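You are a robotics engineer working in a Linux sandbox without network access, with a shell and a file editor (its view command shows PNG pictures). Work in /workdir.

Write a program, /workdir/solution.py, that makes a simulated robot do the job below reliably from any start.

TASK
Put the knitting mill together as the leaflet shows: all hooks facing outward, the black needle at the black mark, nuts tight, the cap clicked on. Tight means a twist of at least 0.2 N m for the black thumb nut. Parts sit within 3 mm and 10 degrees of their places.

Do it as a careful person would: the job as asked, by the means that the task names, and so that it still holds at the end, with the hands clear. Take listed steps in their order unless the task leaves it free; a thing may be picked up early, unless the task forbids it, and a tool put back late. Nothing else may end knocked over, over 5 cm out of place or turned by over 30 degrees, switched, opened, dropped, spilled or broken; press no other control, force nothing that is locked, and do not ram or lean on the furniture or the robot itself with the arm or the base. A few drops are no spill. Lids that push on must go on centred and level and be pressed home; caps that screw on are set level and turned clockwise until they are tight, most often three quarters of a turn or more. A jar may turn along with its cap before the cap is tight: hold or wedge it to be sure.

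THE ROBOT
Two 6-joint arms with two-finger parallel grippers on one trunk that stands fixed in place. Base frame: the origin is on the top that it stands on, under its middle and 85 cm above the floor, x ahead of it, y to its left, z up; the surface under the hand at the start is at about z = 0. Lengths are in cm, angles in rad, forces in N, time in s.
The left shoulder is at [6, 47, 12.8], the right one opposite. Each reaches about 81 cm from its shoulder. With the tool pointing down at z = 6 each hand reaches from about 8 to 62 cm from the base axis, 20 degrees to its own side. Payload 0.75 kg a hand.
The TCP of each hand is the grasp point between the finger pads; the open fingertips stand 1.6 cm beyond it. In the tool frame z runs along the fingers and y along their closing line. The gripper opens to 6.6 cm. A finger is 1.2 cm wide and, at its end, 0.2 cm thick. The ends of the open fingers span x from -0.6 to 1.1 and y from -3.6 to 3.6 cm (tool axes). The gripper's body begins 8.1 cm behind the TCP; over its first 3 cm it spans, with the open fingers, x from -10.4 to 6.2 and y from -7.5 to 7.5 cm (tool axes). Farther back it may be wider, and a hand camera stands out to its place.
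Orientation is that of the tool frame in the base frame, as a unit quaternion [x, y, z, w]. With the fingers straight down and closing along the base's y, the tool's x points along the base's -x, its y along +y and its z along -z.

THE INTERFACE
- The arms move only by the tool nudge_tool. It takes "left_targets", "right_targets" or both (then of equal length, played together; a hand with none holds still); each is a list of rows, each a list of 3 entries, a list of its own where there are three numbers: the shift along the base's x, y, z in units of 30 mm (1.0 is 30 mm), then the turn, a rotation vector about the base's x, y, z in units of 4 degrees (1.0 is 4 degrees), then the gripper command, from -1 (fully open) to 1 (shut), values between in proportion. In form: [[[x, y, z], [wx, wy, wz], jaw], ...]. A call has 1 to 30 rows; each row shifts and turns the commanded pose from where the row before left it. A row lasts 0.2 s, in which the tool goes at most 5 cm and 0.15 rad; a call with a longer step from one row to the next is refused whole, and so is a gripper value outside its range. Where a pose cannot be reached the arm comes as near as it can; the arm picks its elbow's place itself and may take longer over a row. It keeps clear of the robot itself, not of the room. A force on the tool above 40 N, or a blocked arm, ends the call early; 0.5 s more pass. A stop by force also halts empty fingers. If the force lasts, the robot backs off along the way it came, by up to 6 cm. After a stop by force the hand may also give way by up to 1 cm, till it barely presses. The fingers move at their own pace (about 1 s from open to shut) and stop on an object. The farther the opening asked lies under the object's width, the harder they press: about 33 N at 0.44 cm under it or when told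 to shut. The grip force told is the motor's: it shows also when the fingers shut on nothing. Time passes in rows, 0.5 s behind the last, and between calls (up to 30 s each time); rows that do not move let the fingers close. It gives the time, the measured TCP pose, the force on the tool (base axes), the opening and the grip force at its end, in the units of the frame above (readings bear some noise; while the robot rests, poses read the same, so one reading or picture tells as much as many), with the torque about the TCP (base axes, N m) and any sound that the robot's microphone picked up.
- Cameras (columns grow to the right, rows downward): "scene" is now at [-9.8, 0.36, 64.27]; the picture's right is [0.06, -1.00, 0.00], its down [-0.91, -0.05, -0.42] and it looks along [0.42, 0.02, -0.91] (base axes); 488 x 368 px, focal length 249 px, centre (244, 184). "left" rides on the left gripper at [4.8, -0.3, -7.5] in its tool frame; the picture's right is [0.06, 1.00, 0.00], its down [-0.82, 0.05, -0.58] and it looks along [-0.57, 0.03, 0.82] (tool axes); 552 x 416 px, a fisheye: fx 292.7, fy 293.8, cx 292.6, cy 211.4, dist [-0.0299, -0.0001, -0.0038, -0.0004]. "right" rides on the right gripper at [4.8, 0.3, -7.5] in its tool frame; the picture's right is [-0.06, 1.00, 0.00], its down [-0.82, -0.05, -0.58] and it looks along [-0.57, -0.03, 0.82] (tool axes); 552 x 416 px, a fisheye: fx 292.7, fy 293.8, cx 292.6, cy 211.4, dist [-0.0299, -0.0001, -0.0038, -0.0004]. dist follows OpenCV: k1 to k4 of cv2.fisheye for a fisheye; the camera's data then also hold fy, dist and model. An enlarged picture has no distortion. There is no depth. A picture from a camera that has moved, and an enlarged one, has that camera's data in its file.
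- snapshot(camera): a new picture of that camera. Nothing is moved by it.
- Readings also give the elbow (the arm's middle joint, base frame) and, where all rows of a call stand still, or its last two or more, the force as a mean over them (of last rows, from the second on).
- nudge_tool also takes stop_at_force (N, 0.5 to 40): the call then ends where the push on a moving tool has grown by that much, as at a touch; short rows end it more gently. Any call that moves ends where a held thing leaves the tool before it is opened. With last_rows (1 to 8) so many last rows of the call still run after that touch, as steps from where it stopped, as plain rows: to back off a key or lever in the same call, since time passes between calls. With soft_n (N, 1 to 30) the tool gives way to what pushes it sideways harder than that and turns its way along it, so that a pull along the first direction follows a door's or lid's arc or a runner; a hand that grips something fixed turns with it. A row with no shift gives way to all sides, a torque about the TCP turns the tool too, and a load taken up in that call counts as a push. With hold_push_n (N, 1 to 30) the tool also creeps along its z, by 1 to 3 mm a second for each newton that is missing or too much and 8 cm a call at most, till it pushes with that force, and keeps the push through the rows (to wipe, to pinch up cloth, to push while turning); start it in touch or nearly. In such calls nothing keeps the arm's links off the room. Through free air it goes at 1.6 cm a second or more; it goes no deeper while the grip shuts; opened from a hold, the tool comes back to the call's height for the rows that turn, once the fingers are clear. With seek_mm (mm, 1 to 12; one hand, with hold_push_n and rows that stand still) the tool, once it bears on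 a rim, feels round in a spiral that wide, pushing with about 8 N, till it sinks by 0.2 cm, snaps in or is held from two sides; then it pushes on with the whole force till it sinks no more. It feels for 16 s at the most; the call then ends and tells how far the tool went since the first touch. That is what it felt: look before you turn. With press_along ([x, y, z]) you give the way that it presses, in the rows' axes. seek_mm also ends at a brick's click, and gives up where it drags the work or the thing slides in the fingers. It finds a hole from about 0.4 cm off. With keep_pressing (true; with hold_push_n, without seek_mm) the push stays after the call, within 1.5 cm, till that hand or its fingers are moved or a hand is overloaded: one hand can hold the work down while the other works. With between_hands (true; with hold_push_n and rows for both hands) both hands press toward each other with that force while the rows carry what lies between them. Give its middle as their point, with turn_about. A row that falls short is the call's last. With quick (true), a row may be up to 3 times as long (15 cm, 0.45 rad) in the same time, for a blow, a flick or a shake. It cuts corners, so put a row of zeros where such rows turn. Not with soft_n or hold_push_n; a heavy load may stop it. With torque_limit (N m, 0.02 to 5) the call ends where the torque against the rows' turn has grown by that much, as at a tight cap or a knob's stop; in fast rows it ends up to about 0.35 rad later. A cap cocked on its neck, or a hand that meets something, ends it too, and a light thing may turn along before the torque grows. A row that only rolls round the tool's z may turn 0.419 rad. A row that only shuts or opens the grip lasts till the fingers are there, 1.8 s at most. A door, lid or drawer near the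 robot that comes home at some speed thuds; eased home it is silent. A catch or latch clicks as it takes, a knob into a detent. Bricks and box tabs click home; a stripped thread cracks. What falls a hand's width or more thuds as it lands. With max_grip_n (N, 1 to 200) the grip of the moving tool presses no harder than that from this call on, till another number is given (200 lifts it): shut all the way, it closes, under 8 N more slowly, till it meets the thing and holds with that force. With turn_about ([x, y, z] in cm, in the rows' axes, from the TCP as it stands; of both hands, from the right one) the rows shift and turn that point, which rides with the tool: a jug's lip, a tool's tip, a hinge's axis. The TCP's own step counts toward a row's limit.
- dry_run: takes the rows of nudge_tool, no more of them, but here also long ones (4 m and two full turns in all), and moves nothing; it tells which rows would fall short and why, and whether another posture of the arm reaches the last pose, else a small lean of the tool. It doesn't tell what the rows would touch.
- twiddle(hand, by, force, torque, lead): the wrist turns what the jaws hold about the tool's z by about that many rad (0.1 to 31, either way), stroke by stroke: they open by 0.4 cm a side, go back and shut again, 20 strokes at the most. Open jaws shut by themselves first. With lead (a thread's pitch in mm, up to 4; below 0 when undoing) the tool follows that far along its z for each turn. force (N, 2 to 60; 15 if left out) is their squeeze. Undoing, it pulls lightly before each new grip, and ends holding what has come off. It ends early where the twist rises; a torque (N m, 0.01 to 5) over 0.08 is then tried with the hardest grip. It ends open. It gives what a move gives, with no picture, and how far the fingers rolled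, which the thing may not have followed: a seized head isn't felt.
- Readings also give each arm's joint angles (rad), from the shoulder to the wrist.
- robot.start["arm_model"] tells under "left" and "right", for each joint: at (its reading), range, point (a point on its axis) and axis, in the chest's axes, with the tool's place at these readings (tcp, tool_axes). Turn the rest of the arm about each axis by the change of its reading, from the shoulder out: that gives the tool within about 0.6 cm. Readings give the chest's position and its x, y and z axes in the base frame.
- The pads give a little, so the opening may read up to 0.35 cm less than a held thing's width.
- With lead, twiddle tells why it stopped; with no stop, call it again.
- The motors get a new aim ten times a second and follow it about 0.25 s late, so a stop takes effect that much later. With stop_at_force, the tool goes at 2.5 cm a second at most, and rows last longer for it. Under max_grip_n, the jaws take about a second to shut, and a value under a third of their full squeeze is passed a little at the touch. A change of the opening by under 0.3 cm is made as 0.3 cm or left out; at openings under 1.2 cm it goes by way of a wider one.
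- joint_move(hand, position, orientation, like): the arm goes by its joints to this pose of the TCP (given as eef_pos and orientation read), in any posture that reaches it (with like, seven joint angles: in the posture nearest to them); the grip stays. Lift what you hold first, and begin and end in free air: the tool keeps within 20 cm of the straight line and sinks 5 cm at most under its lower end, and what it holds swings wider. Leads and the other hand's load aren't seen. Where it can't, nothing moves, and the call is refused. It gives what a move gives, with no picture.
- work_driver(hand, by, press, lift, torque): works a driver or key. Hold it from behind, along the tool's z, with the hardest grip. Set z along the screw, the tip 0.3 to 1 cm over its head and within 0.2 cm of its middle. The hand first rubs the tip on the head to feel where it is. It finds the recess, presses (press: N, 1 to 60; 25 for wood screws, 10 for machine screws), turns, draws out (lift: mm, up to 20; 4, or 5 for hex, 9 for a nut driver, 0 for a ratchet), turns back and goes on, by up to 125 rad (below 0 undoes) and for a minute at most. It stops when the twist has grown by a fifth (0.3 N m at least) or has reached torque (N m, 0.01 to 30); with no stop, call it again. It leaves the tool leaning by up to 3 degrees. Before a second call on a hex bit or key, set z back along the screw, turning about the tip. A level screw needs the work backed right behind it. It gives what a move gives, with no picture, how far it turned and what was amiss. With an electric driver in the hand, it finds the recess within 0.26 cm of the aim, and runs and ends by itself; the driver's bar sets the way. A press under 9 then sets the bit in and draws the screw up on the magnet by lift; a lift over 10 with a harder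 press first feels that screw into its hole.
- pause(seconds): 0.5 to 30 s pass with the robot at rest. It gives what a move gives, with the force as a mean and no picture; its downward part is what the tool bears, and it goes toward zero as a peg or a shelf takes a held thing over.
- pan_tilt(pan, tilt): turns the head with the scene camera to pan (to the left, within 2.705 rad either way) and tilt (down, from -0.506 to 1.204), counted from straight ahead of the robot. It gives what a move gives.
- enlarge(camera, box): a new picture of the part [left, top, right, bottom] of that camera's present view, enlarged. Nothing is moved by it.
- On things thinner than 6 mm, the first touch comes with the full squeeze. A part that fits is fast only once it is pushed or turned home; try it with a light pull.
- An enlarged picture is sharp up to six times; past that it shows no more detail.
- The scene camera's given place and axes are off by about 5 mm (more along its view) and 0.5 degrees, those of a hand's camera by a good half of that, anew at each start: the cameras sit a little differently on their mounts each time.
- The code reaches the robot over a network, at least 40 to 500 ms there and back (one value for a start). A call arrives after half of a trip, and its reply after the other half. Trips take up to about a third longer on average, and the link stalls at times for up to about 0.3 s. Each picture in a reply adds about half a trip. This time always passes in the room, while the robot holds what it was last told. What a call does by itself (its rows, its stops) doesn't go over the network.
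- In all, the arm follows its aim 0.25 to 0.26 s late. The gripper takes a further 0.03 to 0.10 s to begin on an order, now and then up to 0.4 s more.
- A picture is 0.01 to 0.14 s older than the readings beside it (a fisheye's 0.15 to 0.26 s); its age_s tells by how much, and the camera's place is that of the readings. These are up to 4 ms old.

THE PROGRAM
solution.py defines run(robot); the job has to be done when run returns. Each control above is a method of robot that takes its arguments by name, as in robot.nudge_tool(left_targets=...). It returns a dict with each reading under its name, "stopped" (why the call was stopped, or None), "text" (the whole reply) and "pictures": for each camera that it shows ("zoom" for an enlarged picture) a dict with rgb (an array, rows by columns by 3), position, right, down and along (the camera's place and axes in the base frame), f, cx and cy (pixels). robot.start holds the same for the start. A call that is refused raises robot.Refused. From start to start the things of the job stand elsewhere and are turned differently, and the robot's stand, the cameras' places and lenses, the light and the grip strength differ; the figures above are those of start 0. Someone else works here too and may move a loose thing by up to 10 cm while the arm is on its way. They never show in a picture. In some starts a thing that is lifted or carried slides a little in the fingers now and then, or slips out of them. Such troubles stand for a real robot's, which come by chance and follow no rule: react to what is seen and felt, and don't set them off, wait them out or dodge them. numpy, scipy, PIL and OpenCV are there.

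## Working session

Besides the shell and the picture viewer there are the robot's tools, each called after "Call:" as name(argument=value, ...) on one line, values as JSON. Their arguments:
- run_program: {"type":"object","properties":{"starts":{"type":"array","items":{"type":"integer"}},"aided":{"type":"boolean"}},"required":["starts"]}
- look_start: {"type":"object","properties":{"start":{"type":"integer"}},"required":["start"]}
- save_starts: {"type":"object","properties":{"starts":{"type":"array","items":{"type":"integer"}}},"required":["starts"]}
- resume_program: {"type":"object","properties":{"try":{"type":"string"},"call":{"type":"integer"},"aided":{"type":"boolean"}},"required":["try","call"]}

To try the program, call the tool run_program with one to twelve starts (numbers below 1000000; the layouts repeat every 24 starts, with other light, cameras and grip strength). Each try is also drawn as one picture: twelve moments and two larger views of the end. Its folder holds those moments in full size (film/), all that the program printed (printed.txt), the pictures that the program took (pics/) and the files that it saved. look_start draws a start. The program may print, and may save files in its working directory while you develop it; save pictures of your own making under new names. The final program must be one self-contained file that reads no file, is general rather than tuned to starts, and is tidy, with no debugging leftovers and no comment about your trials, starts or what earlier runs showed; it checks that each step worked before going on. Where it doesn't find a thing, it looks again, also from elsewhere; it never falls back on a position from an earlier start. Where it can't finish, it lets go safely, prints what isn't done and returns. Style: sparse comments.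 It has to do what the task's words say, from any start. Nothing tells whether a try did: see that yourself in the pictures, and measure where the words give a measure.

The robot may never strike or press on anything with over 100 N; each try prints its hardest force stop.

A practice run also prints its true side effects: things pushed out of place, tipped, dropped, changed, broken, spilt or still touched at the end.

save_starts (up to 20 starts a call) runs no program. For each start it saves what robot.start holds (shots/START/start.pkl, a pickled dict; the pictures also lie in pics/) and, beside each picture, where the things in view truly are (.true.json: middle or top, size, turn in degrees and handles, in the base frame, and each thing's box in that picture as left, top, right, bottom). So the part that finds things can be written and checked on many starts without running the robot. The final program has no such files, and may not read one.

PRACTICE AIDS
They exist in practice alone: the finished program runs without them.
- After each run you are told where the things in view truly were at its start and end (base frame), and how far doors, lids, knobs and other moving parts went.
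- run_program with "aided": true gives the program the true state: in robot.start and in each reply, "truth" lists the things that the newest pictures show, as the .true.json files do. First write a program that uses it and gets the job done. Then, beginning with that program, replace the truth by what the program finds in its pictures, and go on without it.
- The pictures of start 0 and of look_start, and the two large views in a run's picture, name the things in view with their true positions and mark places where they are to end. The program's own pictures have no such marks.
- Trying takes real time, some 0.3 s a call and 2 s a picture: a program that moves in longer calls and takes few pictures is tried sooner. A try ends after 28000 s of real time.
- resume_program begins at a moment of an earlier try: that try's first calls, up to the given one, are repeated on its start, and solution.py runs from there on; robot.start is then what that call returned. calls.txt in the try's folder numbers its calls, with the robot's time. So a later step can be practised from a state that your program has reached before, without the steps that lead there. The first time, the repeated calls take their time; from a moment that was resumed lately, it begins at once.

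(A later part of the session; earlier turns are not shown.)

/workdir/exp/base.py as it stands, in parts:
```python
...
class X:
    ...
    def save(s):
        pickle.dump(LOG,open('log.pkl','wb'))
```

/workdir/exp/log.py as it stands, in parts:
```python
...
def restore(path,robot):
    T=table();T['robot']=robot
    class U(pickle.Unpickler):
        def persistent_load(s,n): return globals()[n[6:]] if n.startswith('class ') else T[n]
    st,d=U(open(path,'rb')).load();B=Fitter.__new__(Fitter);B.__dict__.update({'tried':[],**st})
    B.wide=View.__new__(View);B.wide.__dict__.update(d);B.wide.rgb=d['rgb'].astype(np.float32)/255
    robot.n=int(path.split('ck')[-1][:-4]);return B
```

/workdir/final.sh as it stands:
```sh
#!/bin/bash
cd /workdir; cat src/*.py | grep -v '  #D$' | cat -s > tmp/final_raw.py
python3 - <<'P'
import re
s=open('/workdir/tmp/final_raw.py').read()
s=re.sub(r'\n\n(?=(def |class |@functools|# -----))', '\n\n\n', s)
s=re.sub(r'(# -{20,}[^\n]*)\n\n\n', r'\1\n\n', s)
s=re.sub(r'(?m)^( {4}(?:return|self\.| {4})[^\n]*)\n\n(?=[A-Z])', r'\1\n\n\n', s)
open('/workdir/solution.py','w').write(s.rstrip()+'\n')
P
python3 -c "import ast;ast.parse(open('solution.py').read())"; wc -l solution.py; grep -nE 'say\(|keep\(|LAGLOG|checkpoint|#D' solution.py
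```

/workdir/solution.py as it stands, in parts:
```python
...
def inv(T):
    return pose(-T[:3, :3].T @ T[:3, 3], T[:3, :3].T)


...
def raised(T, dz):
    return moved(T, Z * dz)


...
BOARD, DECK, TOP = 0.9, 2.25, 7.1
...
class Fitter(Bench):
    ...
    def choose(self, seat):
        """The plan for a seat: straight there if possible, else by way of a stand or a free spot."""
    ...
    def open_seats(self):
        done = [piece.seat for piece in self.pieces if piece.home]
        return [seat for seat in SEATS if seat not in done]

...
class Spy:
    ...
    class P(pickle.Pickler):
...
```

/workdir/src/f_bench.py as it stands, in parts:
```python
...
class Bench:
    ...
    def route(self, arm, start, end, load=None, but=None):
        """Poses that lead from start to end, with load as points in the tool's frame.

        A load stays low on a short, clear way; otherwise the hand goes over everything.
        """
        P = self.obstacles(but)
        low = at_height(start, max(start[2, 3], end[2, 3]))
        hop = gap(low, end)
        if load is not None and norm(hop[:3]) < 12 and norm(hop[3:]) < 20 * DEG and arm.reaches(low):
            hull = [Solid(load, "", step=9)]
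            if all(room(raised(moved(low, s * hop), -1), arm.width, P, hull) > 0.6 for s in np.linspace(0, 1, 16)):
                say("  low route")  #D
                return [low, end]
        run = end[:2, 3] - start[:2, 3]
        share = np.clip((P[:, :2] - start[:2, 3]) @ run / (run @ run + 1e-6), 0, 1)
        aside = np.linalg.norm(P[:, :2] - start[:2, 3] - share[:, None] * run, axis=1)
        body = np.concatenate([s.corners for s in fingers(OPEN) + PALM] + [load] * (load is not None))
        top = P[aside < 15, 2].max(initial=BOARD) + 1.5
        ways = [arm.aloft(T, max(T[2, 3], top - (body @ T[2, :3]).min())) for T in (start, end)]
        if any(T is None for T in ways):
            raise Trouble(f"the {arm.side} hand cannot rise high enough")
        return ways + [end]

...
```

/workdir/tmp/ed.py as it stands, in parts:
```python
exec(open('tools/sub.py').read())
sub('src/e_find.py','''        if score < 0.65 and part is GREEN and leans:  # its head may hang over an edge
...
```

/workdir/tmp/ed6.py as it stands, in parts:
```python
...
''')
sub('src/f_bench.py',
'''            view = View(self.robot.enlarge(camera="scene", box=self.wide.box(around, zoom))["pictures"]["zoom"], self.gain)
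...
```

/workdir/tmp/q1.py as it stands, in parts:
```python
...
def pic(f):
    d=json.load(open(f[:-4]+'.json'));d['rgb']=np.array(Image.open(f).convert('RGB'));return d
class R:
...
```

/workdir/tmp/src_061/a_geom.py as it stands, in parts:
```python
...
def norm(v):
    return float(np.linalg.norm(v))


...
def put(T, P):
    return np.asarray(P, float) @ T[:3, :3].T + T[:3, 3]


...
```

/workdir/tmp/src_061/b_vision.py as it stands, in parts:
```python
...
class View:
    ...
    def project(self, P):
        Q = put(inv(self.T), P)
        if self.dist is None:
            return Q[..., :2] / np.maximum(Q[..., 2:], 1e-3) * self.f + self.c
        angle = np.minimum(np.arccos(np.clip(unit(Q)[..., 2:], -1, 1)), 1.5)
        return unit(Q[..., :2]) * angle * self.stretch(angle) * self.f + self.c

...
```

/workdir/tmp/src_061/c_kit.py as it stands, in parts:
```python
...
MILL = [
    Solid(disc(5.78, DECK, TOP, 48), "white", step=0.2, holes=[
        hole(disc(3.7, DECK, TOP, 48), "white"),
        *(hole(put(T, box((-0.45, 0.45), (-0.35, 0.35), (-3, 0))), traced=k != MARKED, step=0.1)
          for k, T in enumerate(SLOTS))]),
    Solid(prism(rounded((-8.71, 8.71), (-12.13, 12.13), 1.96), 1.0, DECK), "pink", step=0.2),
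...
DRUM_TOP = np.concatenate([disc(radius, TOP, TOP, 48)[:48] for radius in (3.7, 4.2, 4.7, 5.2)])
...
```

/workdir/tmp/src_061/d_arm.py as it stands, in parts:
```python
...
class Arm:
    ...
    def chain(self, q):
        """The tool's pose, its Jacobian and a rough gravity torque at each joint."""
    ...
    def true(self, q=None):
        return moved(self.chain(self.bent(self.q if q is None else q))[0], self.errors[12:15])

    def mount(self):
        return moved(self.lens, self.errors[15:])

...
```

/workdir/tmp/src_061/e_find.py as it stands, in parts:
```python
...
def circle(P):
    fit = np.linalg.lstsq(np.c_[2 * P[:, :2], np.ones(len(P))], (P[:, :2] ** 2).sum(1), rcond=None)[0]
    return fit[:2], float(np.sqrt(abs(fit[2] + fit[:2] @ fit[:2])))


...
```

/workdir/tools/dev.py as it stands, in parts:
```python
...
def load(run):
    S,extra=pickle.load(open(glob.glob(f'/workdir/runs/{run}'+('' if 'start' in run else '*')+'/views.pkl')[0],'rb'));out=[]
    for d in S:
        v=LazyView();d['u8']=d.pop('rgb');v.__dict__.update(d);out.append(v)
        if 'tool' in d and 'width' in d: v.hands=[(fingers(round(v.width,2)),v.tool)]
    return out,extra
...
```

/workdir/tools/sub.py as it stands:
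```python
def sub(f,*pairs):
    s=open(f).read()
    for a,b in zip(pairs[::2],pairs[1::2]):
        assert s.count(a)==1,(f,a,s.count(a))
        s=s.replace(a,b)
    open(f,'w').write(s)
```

```bash
cd /workdir && sed -n 660,750p runs/062_start130/log.txt | grep -v 'meets robot' | cut -c1-170; grep -nE '^== 19|meets robot' runs/062_start154/log.txt | cut -c1-170 | tail -22
```

```text
# ck seat 19 call 742
== 19 green yarn guide right cost 8.43 t 1193.4 call 756 staged yaw/lean [(166, 28), (35, 0)]
  inspect 0.98 0.90 1.00 [ 0.3  0.5 -4.5 -0.8 -1.6  1.5]
    sink 0.9 [[0.6, -0.1, 7.7]] [-0.1 -0.3 -0.1]
    sink 0.0 [[0.2, -0.6, -0.6]] [-0.1 -0.1 -0. ]
  at grasp [ 0.2 -0.7 -0.3  0.   0.1 -0.1]
  width 0.77 [ 0.5 -1.6 -0.6  0.   0.1 -0.1]
   [68 wide]
   mill 0.33 n 11 [-0.8 -0.7 -0.2  0.1  0.7 -0.9]
  in hand 0.96 0.81 [-0.  -0.2 -0.  -0.  -0.4  0.1] slid 0.96 [-0.  -0.2 -0.   0.  -0.4  0.1] width 0.77 odds 0.2
    sink 0.5 [[-1.2, -0.9, 5.1]] [-0.3  0.2  0. ]
    sink 0.0 [[0.0, -1.2, 0.5]] [ 0.  -0.1  0.2]
    sink 0.0 [[0.4, -0.8, 0.1]] [-0.1  0.1 -0.4]
    sink 0.0 [[1.0, 0.6, -0.5]] [-0.2 -0.2 -0.2]
    sink 0.0 [[0.6, -0.5, -0.1]] [ 0.2  0.3 -0.1]
    sink 0.0 [[0.5, -0.9, -1.1]] [ 0.1  0.1 -0.1]
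   lower 0.10 [ 0.1 -1.   0.7 -0.   0.   0.1] [1.1, 3.3, 3.8] []
   lower -0.20 [ 0.  -1.  -0.2  0.   0.   0.1] [-1.2, -3.1, 11.0] []
# ck seat 19 call 780
== 19 green yarn guide left cost 4.23 t 1269.7 call 780 staged yaw/lean [(-55, 40), (25, 50)]
  inspect 0.92 0.67 0.96 [ 0.6 -0.3 -1.2  1.3 -2.2  0.1]
    sink 0.9 [[-0.8, -1.4, 11.3]] [0.5 0.1 0.1]
    sink 0.0 [[-1.0, -0.8, 0.9]] [ 0.2 -0.1 -0.1]
    sink 0.0 [[-0.7, 0.8, -2.5]] [-0.   0.1  0.2]
  at grasp [ 0.4 -0.7  0.4 -0.2 -0.2 -0. ]
  width 0.89 [ 0.3 -0.7  0.  -0.2 -0.1  0. ]
   [69 wide]
   mill 0.48 n 214 [ 2.1  0.8 -0.2  0.3 -0.8  0.1]
  in hand 0.68 0.38 [ 0.5 -0.  -0.5 -0.2 -0.4 -1.1] slid 0.68 [ 0.5  0.  -0.5 -0.2 -0.4 -1.1] width 0.89 odds 4.8
   landmark 2.64 [-0.2  0.   0. ]
   [70 landmark]
    sink 0.5 [[-0.1, -0.8, 4.3]] [-0.1  0.1 -0.3]
    sink 0.0 [[-0.6, 0.3, -0.7]] [-0.1  0.2  0.2]
    sink 0.0 [[0.8, -0.3, -1.3]] [ 0.2 -0.2 -0.1]
    sink 0.0 [[0.1, -1.7, -1.1]] [ 0.1 -0.2  0.1]
    sink 0.0 [[-0.8, -0.6, -1.9]] [-0.   0.   0.2]
    sink 0.0 [[-1.0, -0.1, -2.0]] [-0.2  0.1  0.1]
   lower 1.75 [-0.8 -0.1 17.8 -0.1 -0.1 -0.1] [2.4, -2.2, 4.6] []
   lower 0.65 [-0.1 -0.4  8.9 -0.2 -0.3 -0.1] [2.5, -1.3, 4.3] []
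   lower 0.00 [-0.1 -0.4  1.6 -0.1 -0.2 -0.1] [0.9, -0.8, 4.9] []
   lower -0.30 [-0.5  0.2 -2.1  0.1  0.1 -0. ] [-5.1, 5.9, 3.4] []
# ck seat 19 call 805
== 19 green yarn guide left cost 1.74 t 1318.7 call 805  yaw/lean [(-66, 15), (25, 15)]
   margin [0.43, 0.37, 0.41]
  inspect 0.79 0.43 0.92 [-1.8  1.7 -1.7  0.3  0.5  0.3]
    sink 0.9 [[0.0, -0.8, 13.9]] [-0.  -0.5 -0.1]
    sink 0.0 [[0.0, -1.1, 3.8]] [ 0.1 -0.4 -0.2]
    sink 0.0 [[-0.0, -1.0, 2.2]] [ 0.1 -0.2  0.2]
  at grasp [-0.4  0.4  1.3 -0.2  0.   0. ]
  width 0.91 [-0.3  1.1 -0.4 -0.1 -0.1 -0. ]
   [71 wide]
   mill 0.72 n 254 [ 0.9  0.3 -1.8  0.3 -1.   0. ]
  in hand 0.82 0.59 [-2.6 -0.1 -0.1 -0.1  1.8 -0.1] slid 0.82 [-2.6 -0.1 -0.3 -0.1  1.7 -0.2] width 0.91 odds 0.1
   landmark 2.88 [0.2 0.4 0. ]
   [72 landmark]
    sink 0.5 [[0.7, -0.9, 4.2]] [-0.1 -0.1 -0. ]
    sink 0.0 [[0.2, 0.4, 0.2]] [-0.2 -0.   0.2]
   lower 1.75 [ 0.5 -0.6 21.3 -0.1  0.  -0.2] [6.0, -16.0, 1.8] []
   lower 0.65 [ 0.2  0.1  8.7 -0.3 -0.1 -0.1] [-0.3, 1.3, 3.2] []
   lower 0.00 [ 0.2  0.4  3.5 -0.3 -0.1  0. ] [1.4, -1.4, 4.3] []
   lower -0.30 [ 0.6 -0.4 -0.4 -0.2 -0.2 -0.1] [1.1, -1.7, 4.5] []
   margin [0.41, 0.28, 0.35]
  check 0.77 0.47 0.88 [ 0.6 -2.5  2.7 -0.6 -2.9  0.1]
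   [73 scene]
   [74 scene]
  track 0.72 [ 0.1 -0.3 -0.  -0.   0.   0. ]
   [75 scene]
  review yellow gear ring 0.32 0.31 [ 0.3 -0.2  0.1  0.1  0.1 -0. ]
  review blue needle 0.64 0.70 [-0.3  0.2 -0.2 -0.3 -0.5  0.3]
  review blue needle 0.78 0.79 [-0.3 -0.3 -0.3  0.1 -0.8 -0.2]
  review black needle 0.93 0.44 [-0.5  0.7 -0.2  0.1 -0.8  0.4]
  review blue needle 0.82 0.76 [-0.4  0.3 -0.2 -0.  -0.5 -0.1]
  review blue needle 0.93 0.71 [-0.4 -0.2 -0.3  0.1 -0.8  0. ]
  review blue needle 0.84 0.65 [-0.4  0.3 -0.3 -0.3 -0.9  0.2]
  review blue needle 0.80 0.73 [-0.7 -0.3 -0.4 -0.4 -1.2 -0.2]
  review blue needle 0.82 0.75 [-0.3 -0.  -0.2 -0.2 -0.6 -0. ]
  review blue needle 0.95 0.87 [-0.3 -0.2 -0.1 -0.2 -0.6 -0.2]
506:  meets robot [10.68 -2.85  5.91]
585:  meets robot [ 5.67 -1.09  2.58]
586:  meets robot [ 6.19 -1.65  2.58]
587:== 19 green yarn guide right cost 7.96 t 1227.1 call 689 staged yaw/lean [(-114, 35), (123, 70)]
606:== 19 green yarn guide left cost 1.04 t 1305.9 call 711  yaw/lean [(33, 0), (-147, 0)]
```

```bash
cd /workdir && rm -rf tmp/src_062 && cp -r src tmp/src_062 && ./final.sh; echo "long lines:"; awk 'length>120' solution.py; python3 -m pyflakes solution.py 2>&1 | head; grep -nE 'open\(|pickle|truth|print\(' solution.py; diff tmp/final_060.py solution.py; head -30 solution.py
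```

```text
1947 solution.py
long lines:
python3.13: No module named pyflakes
1937:        print(f"Stopped: {trouble}.")
1943:        print("Not fitted:", ", ".join(left))
1945:        print("All parts are on, but the cap was not heard to click.")
1947:        print("The mill is put together.")
210c210,211
<         return likeness(colour, rgb, np.maximum(around, 0.3))
---
>         shadow = ramp((rgb[..., 2] - rgb[..., 0]) / (rgb.max(2) + 0.03), 0.05, 0.11)  # keeps the board's hue
>         return likeness(colour, rgb, np.maximum(around, 0.3)) * (1 - shadow)
1335a1337,1346
>         def grounded(T):
>             fit = self.fit_loose(view, part, [T], others, 0.3)
>             corners, ray = put(fit.T, part.corners), put(fit.T, part.middle) - view.T[:3, 3]
>             fit.sunk = max(0, np.percentile(self.ground(corners) - corners[:, 2], 90))
>             fit.T = moved(fit.T, ray / ray[2] * fit.sunk)
>             return fit
> 
>         free = grounded(T)
>         if part is GREEN and free.sunk > 0.4:  # its head may be propped up instead
>             free = max([free, *(grounded(T @ spin(a * DEG)) for a in (-40, 40))], key=lambda f: f.score - 0.1 * f.sunk)
1339,1341d1349
<         free = self.fit_loose(view, part, [T], others, 0.3)
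<         corners, ray = put(free.T, part.corners), put(free.T, part.middle) - view.T[:3, 3]
<         free.T = moved(free.T, ray / ray[2] * max(0, np.percentile(self.ground(corners) - corners[:, 2], 90)))
1389a1398
> CRAMPED = 16  # cm ahead of the robot's post within which its body may be in a hand's way
1449,1450c1458,1460
<     def best_place(grasp, arm):
<         places = []
---
>     def best_places(grasp, arm):
>         """The best place far from the robot's body and the best one near it."""
>         places = {}
1454,1455c1464,1466
<             places.append((seat.cost + stance_cost(bench, arm, tool, grasp.width + 0.7, rise, near[seat]), seat, turn))
<         return min(places, key=lambda place: place[0])
---
>             cost = seat.cost + stance_cost(bench, arm, tool, grasp.width + 0.7, rise, near[seat])
>             places.setdefault(tool[0, 3] < CRAMPED, []).append((cost, seat, turn))
>         return [min(group, key=lambda place: place[0]) for group in places.values()]
1463d1473
<                 more, seat, turn = best_place(grasp, arm)
1465c1475,1476
<                           for cost, T in picks[:3] if cost + more < np.inf]
---
>                           for more, seat, turn in best_places(grasp, arm) for cost, T in picks[:3]
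>                           if cost + more < np.inf]
1541c1552
<         arm, tool = plan.arm, plan.start @ plan.grasp.T
---
>         arm = plan.arm
1543,1544c1554,1556
<         if tool[0, 3] < 16 and arm.meets_robot(*self.route(arm, arm.true(), tool)):
<             return False
---
>         for tool in (plan.start @ plan.grasp.T, self.mill @ plan.seat.T @ plan.turn @ plan.grasp.T):
>             if tool[0, 3] < CRAMPED and arm.meets_robot(*self.route(arm, arm.true(), tool)):
>                 return False
"""Assembles the knitting mill. Lengths are in cm, poses are 4 x 4 matrices."""
import contextlib
import functools
import itertools
import re

import cv2
import numpy as np
from scipy import ndimage
from scipy.optimize import least_squares
from scipy.spatial import ConvexHull
from scipy.spatial.transform import Rotation

X, Y, Z = np.eye(3)
DEG = np.pi / 180
DOWN = np.diag([-1.0, 1.0, -1.0])


class Trouble(Exception):
    pass


def unit(v):
    return v / (np.linalg.norm(v, axis=-1, keepdims=True) + 1e-12)


def norm(v):
    return float(np.linalg.norm(v))
```

```bash
cd /workdir && ls runs/062_start130/pics | grep png | sed -n 18,34p; ls runs/062_start130/film; grep -lE 'mill is not where' runs/0[56]*/log.txt 2>/dev/null
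```

```text
031_left.png
034_left.png
037_left.png
040_left.png
042_left.png
046_right.png
049_right.png
053_right.png
056_right.png
059_right.png
061_right.png
064_right.png
068_zoom.png
076_left.png
085_zoom.png
089_zoom.png
098_right.png
00_0s.png
01_41s.png
02_93s.png
03_164s.png
04_255s.png
05_398s.png
06_545s.png
07_682s.png
08_840s.png
09_1035s.png
10_1288s.png
11_1367s.png
runs/062_start130/log.txt
```

```bash
cd /workdir && python3 -c "
from PIL import Image
d='runs/062_start130/pics/'
L=[Image.open(d+n).convert('RGB').resize((552,416)) for n in ('085_zoom.png','089_zoom.png','098_right.png')]+[Image.open('runs/062_start130/film/03_164s.png').convert('RGB').resize((552,416))]
o=Image.new('RGB',(1104,832))
for i,a in enumerate(L): o.paste(a,(552*(i%2),416*(i//2)))
o.save('tmp/v130.png')"
```

```text
(no output)
```

View /workdir/tmp/v130.png

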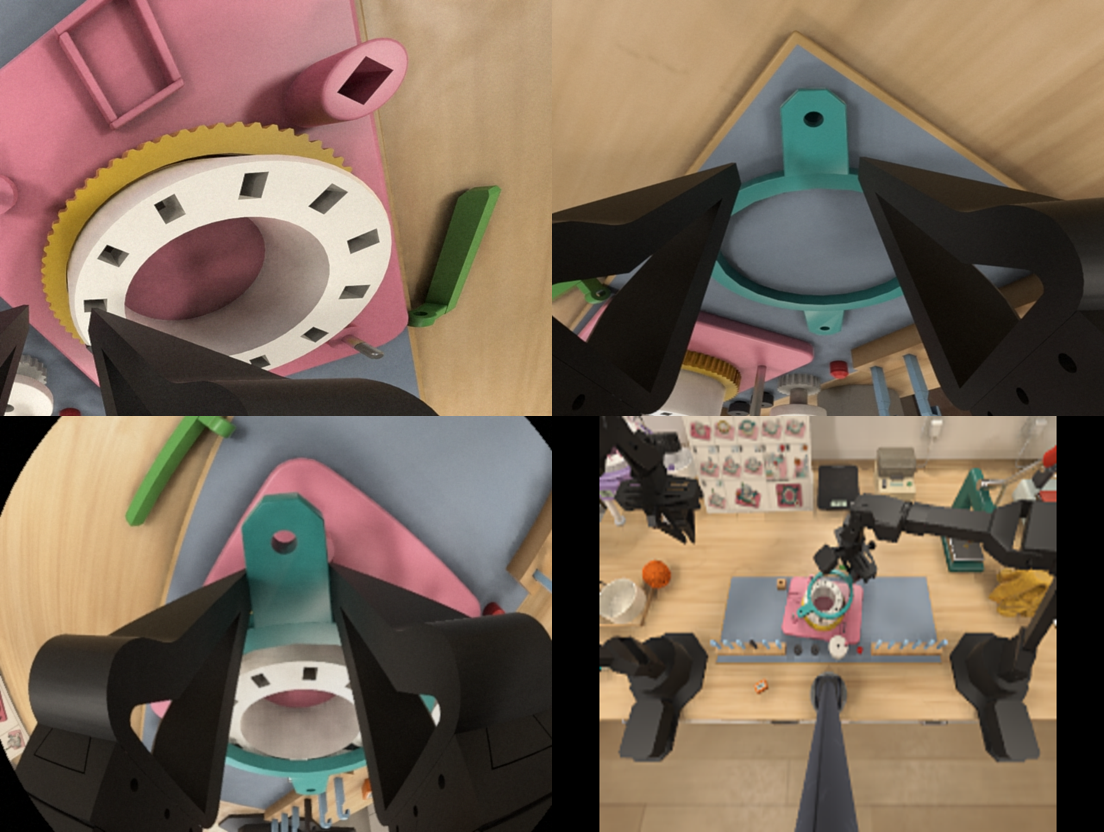

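```bash
cd /workdir && cat tmp/q1.py; cat runs/062_start130/pics/089_zoom.json | head -c 900; ls runs/062_start130/*.pkl | head -8
```

```text
import json,glob,time
from PIL import Image
exec(open('tools/dev.py').read())
exec(open('exp/log.py').read())
def say(*a): print(*a)
def keep(v,*a,**k): return v
def pic(f):
    d=json.load(open(f[:-4]+'.json'));d['rgb']=np.array(Image.open(f).convert('RGB'));return d
class R:
    n=0
    def __init__(s,files=()): s.files=list(files)
    def dry_run(s,**k): return dict(text='')
    def snapshot(s,**k): return {'pictures':{'scene':pic(s.files.pop(0))}}
    def enlarge(s,**k): return {'pictures':{'zoom':pic(s.files.pop(0))}}
def cks(run): return sorted(glob.glob(f'runs/{run}/ck*.pkl'),key=lambda f:int(f.split('ck')[-1][:-4]))
{"position": [33.09, -33.39, 14.07], "right": [-0.7924, -0.6094, -0.0283], "down": [-0.5218, 0.653, 0.5489], "along": [-0.3159, 0.4498, -0.8354], "f": 308.7, "cx": 248.4, "cy": 279.0, "age_s": 0.181}runs/062_start130/ck101.pkl
runs/062_start130/ck126.pkl
runs/062_start130/ck226.pkl
runs/062_start130/ck327.pkl
runs/062_start130/ck348.pkl
runs/062_start130/ck374.pkl
runs/062_start130/ck399.pkl
runs/062_start130/ck424.pkl
```

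```bash
cd /workdir && cat > tmp/m130.py <<'E'
exec(open('tmp/q1.py').read())
B=restore('runs/062_start130/ck66.pkl',R());B2=restore('runs/062_start130/ck101.pkl',R())
arm=B.arms[1];d=pic('runs/062_start130/pics/089_zoom.png');v=View(d,arm.gain)
LAG=pickle.load(open('runs/062_start130/lag.pkl','rb'))
E=[e for e in LAG if e[0]=='right' and len(e)==8]
best=min(E,key=lambda e:norm((arm.chain(e[7])[0]@arm.lens)[:3,3]-v.T[:3,3]))
print(norm((arm.chain(best[7])[0]@arm.lens)[:3,3]-v.T[:3,3]))
v.T=arm.true(best[7])@arm.mount()
im=np.ascontiguousarray(cv2.resize(d['rgb'],None,fx=2,fy=2))
for T,c in((B.mill,(0,255,0)),(B2.mill,(255,255,0))):
    for s in MILL:
        for p in v.project(put(T,s.edges[:,0])):
            if np.isfinite(p).all() and abs(p).max()<3000: cv2.circle(im,tuple((p*2).astype(int).tolist()),1,c,-1)
Image.fromarray(im[im.shape[0]//2:]).save('tmp/v130.png')
i=[k for k,e in enumerate(E) if e is best][0]
for e in E[i:i+6]:
    print([arm.true(q)[:3,3].round(1).tolist() for q in e[2][::3]], arm.true(e[7])[:3,3])
print(DRUM_TOP[:,2].max(), [round(s.corners[:,2].max(),1) for s in MILL])
E
python3 tmp/m130.py
```

```text
0.03295414204326425
[[25.8, -32.1, 26.1], [26.2, -31.9, 24.8], [26.7, -31.6, 22.9], [27.2, -31.4, 21.0], [27.8, -31.2, 19.2], [28.3, -30.9, 17.3], [28.8, -30.7, 15.4], [29.4, -30.4, 13.5], [29.9, -30.2, 11.6], [30.1, -30.1, 6.1]] [ 30.48 -30.09   6.15]
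[[30.5, -30.1, 6.2], [29.7, -30.2, 4.0]] [ 29.57 -30.07   3.94]
[[29.6, -30.1, 3.9]] [ 29.67 -30.2    3.05]
[[29.7, -30.2, 3.0]] [ 29.7  -30.26   2.49]
[[29.7, -30.3, 2.4], [29.7, -30.2, 4.0]] [ 29.67 -30.32   4.97]
[[29.7, -30.3, 5.0], [29.5, -28.2, 10.7], [29.1, -21.8, 10.7], [28.7, -15.4, 10.6], [28.3, -9.0, 10.6]] [27.98 -7.36  9.66]
7.1 [np.float64(7.1), np.float64(2.2), np.float64(4.5), np.float64(6.0), np.float64(6.0), np.float64(7.5), np.float64(7.1), np.float64(7.1)]
```

View /workdir/tmp/v130.png

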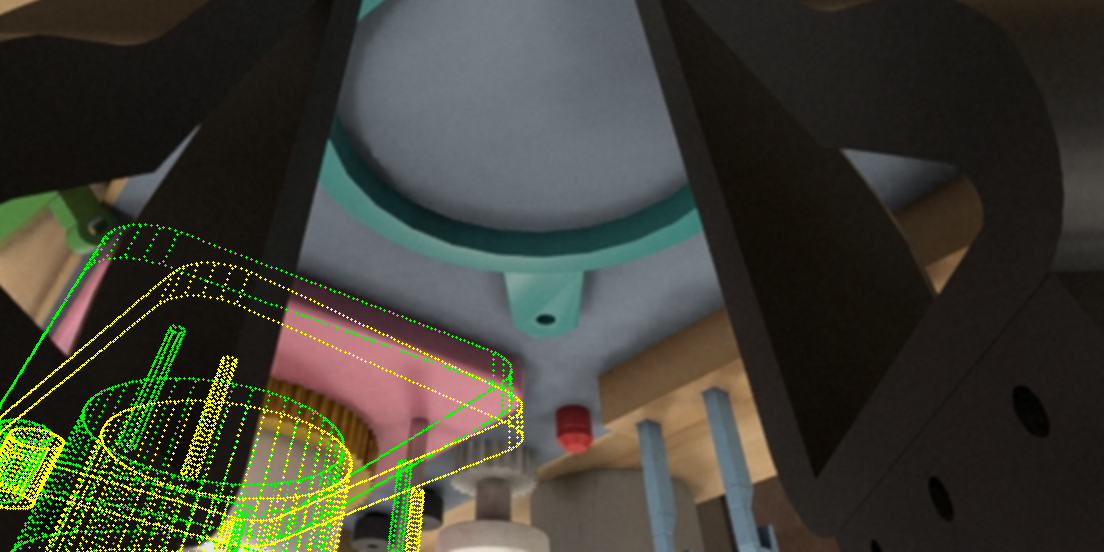

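```bash
cd /workdir && grep -lE 'mill is not where' runs/*/log.txt; echo; for f in runs/0[4-6]*/log.txt; do awk -v f=$f '/^== 1 teal/{on=1} /^== 2/{on=0} on&&/in hand/{print substr(f,6,13), $0; on=0}' $f; done | sed -E 's/ +/ /g' | python3 -c "
import sys,re
L=[]
for l in sys.stdin:
    m=re.findall(r'\[([^\]]*)\]',l)
    if len(m)<2: continue
    v=[float(x) for x in m[1].split()]
    L.append((v[2],l.strip()[:170]))
L.sort();print(len(L))
for v,l in L[:12]: print(l)
import numpy as np
print(np.percentile([v for v,l in L],[5,25,50,75,95]))
"; grep -A14 '^== 1 teal' runs/061_start130/log.txt | cut -c1-170; grep -n 'TEAL\|lookout' src/c_kit.py | cut -c1-200; sed -n '/def see_held/,/def aim/p' src/h_work.py | tail -9
```

```text
runs/030_start11/log.txt
runs/048_start87/log.txt
runs/049_start79/log.txt
runs/062_start130/log.txt

95
061_start133/ in hand 0.39 0.19 [-3. 1.4 0.1 -0.1 0.8 -0.9] slid 0.69 [-1.5 -0. -8.2 -0.1 -4.4 -0. ] width 2.57 odds 1.2
046_start58/l in hand 0.58 0.24 [-1.5 0.2 -5.2 -0. -2.3 -0.1] slid 0.73 [-1.5 0. -6.9 -0.1 -3. -0. ] width 2.58
052_start88/l in hand 0.52 0.23 [-1.2 0.8 -3.3 -0.1 -1.8 -0.5] slid 0.71 [-0.5 0.2 -6.5 -0. -4.2 -0.1] width 2.6
061_start130/ in hand 0.74 0.57 [-1.2 -0.2 -6.2 0. -3.3 0.2] slid 0.74 [-1.4 -0.1 -6.4 0. -3.2 0.2] width 2.59 odds 0.9
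052_start99/l in hand 0.67 0.39 [-0.1 0.2 -5.2 0. -2.8 -0.2] slid 0.68 [-0.3 0.2 -5.4 -0.1 -2.7 -0.2] width 2.61
062_start130/ in hand 0.53 0.23 [-1.5 -1.5 -3.2 0.1 -1.4 1.2] slid 0.72 [-1.2 -1.7 -5.4 0.2 -2.7 1.4] width 2.59 odds 2.1
055_start20/l in hand 0.77 0.56 [-1. 0.5 -3.4 -0. -1.2 -0.4] slid 0.77 [-1.2 0.5 -3.6 -0. -1.1 -0.3] width 2.58
058_start113/ in hand 0.68 0.47 [-0.8 -0.3 -3.2 -0.1 -1.2 0.2] slid 0.68 [-1.1 -0.2 -3.6 -0.1 -1. 0.2] width 2.57 odds 0.6
043_start39/l in hand 0.68 0.49 [-1.1 -0.1 -1.3 0.1 0.6 0.2] slid 0.68 [-1.5 -0.1 -1.7 0.1 0.8 0.2] width 2.6
058_start92/l in hand 0.76 0.53 [-0.9 -0.4 -1.2 -0.3 0.6 0.4] slid 0.77 [-1.1 -0.4 -1.5 -0.3 0.7 0.4] width 2.59 odds 1.1
059_start6/lo in hand 0.72 0.47 [-0.7 -0.8 -1.2 -0.1 0.5 0.7] slid 0.73 [-0.9 -0.8 -1.5 -0. 0.8 0.7] width 2.59 odds 0.9
043_start41/l in hand 0.73 0.45 [-0.5 -0. -1. -0.2 0.4 0. ] slid 0.74 [-0.8 0. -1.4 -0.2 0.6 0. ] width 2.59
[-5.4  -1.1  -0.8  -0.4   0.13]
== 1 teal clamp ring right cost 0.57 t 187.1 call 71  yaw/lean [(130, 0), (120, 0)]
   spun 0.83 against 0.83 [-0.  0. -0. -0.  0. -0.]
   spun 0.83 against 0.83 [-0.1  0.  -0.1 -0.   0.  -0. ]
  leaning 0.83 against 0.83
   spun 0.84 against 0.83 [-0. -0. -0.  0.  0. -0.]
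  inspect 0.82 0.54 0.92 [-3.  -0.7 -0.5 -0.4  0.5  0.2]
    sink 0.9 [[-0.7, 0.5, 9.0]] [-0.1  0.1 -0.3]
    sink 0.0 [[0.2, 1.0, -0.2]] [ 0.1 -0.2  0.1]
  at grasp [ 1.1  0.6 -0.3  0.2  0.  -0.1]
  width 2.59 [ 1.   0.6 -0.6  0.2  0.1 -0.2]
   [27 wide]
   mill 0.63 n 207 [-0.4 -0.7  0.1 -0.1 -0.2  0.1]
  in hand 0.74 0.57 [-1.2 -0.2 -6.2  0.  -3.3  0.2] slid 0.74 [-1.4 -0.1 -6.4  0.  -3.2  0.2] width 2.59 odds 0.9
    sink 0.5 [[-0.3, -0.0, -3.1], [0.1, 0.2, -1.7]] [-0.7  0.6 -0.2]
    sink 0.0 [[-0.7, 0.8, -2.5], [-0.3, 1.0, -2.2]] [-0.6  0.1 -0.1]
159:TEAL = Part("teal clamp ring", CLAMP_RING, "teal", 180,
194:    camera sees the landmark, a (shape, pose) pair, with the part held at lookout above the entry.
197:    def __init__(self, part, T, entry, release=0.0, landmark=None, lookout=1.3, cost=0.0, holder=MILL):
199:        self.landmark, self.lookout, self.holder = landmark, lookout, holder
204:    Seat(TEAL, station(0, 120, 3.9), TOP - 3.9),
206:    Seat(BLACK, at_height(SLOTS[MARKED], 4.6), 2.5, lookout=5.0),
207:    *(Seat(BLUE, at_height(T, 4.6), 2.5, lookout=3.3) for T in SLOTS[MARKED + 1:] + SLOTS[:MARKED]),
        usual = spread([0.3, 0.06, 0.4], [0.5, 7, swivel], tool, lever)
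        slid = best_fit([view], piece.part, slides, usual, others, T)
        odds = gap(T, slid.T) @ usual @ gap(T, slid.T)
        say("  in hand %.2f %.2f" % (fit.score, fit.share), rel(T, fit.T), "slid %.2f" % slid.score, rel(T, slid.T), "width", plan.arm.width, "odds %.1f" % odds)  #D
        if slid.score > fit.score + np.clip(0.03 * odds, 0.09, 0.25):  # a far slide needs more proof
            fit, self.gripped = slid, inv(tool) @ slid.T
        piece.T, self.held = fit.T, inv(tool) @ fit.T

    def aim(self, plan):
```

```bash
cd /workdir && for r in 061_start128 061_start133; do echo "## $r"; grep -m1 -B12 -A8 '^!!' runs/$r/log.txt | grep -vE 'spun|scene|leaning' | cut -c1-160; done; for r in 030_start11 048_start87 049_start79; do echo "## $r"; grep -B400 -m1 'mill is not where' runs/$r/log.txt | grep '^==' | tail -1 | cut -c1-100;  grep -A40 -m1 'mill is not where' runs/$r/log.txt | grep track | head -2; done; grep -n '^BOARD\|^TOP\|^DECK\|BOARD,\|BOARD =' src/c_kit.py src/b_vision.py | head -4
```

```text
## 061_start128
  check 0.73 0.38 0.94 [ 0.7  1.8  3.9  0.3 -1.4  0.7]
# ck seat 1 call 68
== 1 teal clamp ring right cost 0.60 t 143.1 call 68  yaw/lean [(130, 0), (120, 0)]
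  inspect 0.83 0.55 0.94 [-2.6  1.6  1.   0.2  0.6 -0. ]
    sink 0.9 [[0.7, -0.8, 8.9]] [-0.1  0.2 -0. ]
    sink 0.0 [[0.1, -0.7, -0.3]] [-0.1  0.1 -0.1]
  at grasp [ 0.5  0.3 -0.5 -0.1  0.   0.2]
  width 2.61 [-0.2  0.8 -1.2  0.2  0.1 -0. ]
!! the right arm was stopped on its way: stopped in row 8 (right hand): the held thing left the tool; the commanded pose is now the measured one t 165.8 call 77
# ck seat 1 call 77
  track 0.60 [-0.1 -0.1  0.   0.   0.   0.1]
  review yellow gear ring 0.70 0.66 [ 0.9  2.2  0.9  1.6 -0.5  0.1]
  rack 0.44 [12.05 22.92] uuauuu
## 061_start133
  check 0.66 0.29 0.86 [-0.5  1.3  3.5  4.6  1.7 -0.2]
# ck seat 1 call 65
== 1 teal clamp ring right cost 0.57 t 156.2 call 65  yaw/lean [(131, 0), (121, 0)]
  inspect 0.85 0.59 0.91 [-2.5  0.2  0.5 -0.2  0.5  0.2]
    sink 0.9 [[-0.3, -0.1, 8.8]] [ 0.1  0.  -0.3]
    sink 0.0 [[0.4, 0.3, 0.1]] [0.  0.1 0.2]
  at grasp [ 0.2  0.1 -0.9 -0.1  0.   0.2]
  width 2.6 [ 0.  -0.  -1.1 -0.1  0.1  0.3]
!! the right arm was stopped on its way: stopped in row 4 (right hand): the held thing left the tool; the commanded pose is now the measured one t 180.4 call 74
# ck seat 1 call 74
  track 0.67 [ 0.  0.  0.  0. -0. -0.]
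  review yellow gear ring 0.74 0.71 [ 0.7  0.6  0.7  0.9 -0.7 -0.3]
  rack 0.50 [10.4  23.96] uuauuu
## 030_start11
== 1 teal clamp ring right cost 0.61 t 158.6 call 72  yaw/lean [(129, 0), (119, 0)]
  track 0.02 [-3.6 -1.6 -0.   0.  -0.   0.1]
  track 0.55 [ -13.7 -225.7    0.     0.    -0.     6.6]
## 048_start87
== 19 green yarn guide left cost 4.25 t 1227.2 call 642  yaw/lean [(19, 31), (-56, 70)]
  track 0.63 [ 0.2 -0.1  0.   0.  -0.   0. ]
## 049_start79
== 16 white crank wheel left cost 9.23 t 1082.8 call 649 staged yaw/lean [(-137, 10), (-47, 0)]
  track 0.71 [ 0.  0. -0. -0.  0.  0.]
src/c_kit.py:43:BOARD, DECK, TOP = 0.9, 2.25, 7.1
```

```bash
cd /workdir && python3 - <<'E'
exec(open('tools/sub.py').read())
sub('src/f_bench.py',"""        top = P[aside < 15, 2].max(initial=BOARD) + 1.5
""","""        droop = 0 if load is None else 0.09 * np.linalg.norm(load[:, :2], axis=1).max()  # a long load may sag
        top = P[aside < 15, 2].max(initial=BOARD) + 1.5 + droop
""")
E
./final.sh; awk 'length>120' solution.py; cat > tmp/r1.py <<'E'
exec(open('tmp/q1.py').read())
for ck,k in (('ck49',0),('ck66',1),('ck327',None)):
    B=restore('runs/062_start130/%s.pkl'%ck,R())
    seat=B.open_seats()[0]
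    plan=B.choose(seat);arm=plan.arm;held=inv(plan.grasp.T)
    over=raised(B.mill@plan.seat.T@plan.turn,seat.entry+seat.lookout)@inv(held)
    W=B.route(arm,raised(plan.start@plan.grasp.T,2.6),over,put(held,seat.part.corners),plan.piece)
    print(seat.part.name,[w[:3,3].round(1).tolist() for w in W])
E
python3 tmp/r1.py; cp solution.py tmp/final_063.py
```

```text
1948 solution.py
yellow gear ring [[25.5, 24.5, 13.0], [19.1, 3.6, 12.9], [19.1, 3.6, 10.6]]
teal clamp ring [[30.1, -30.1, 12.4], [28.1, -6.8, 12.4], [28.1, -6.8, 10.1]]
black needle [[12.0, 21.2, 16.4], [18.2, 2.2, 18.9], [18.2, 2.2, 18.9]]
```

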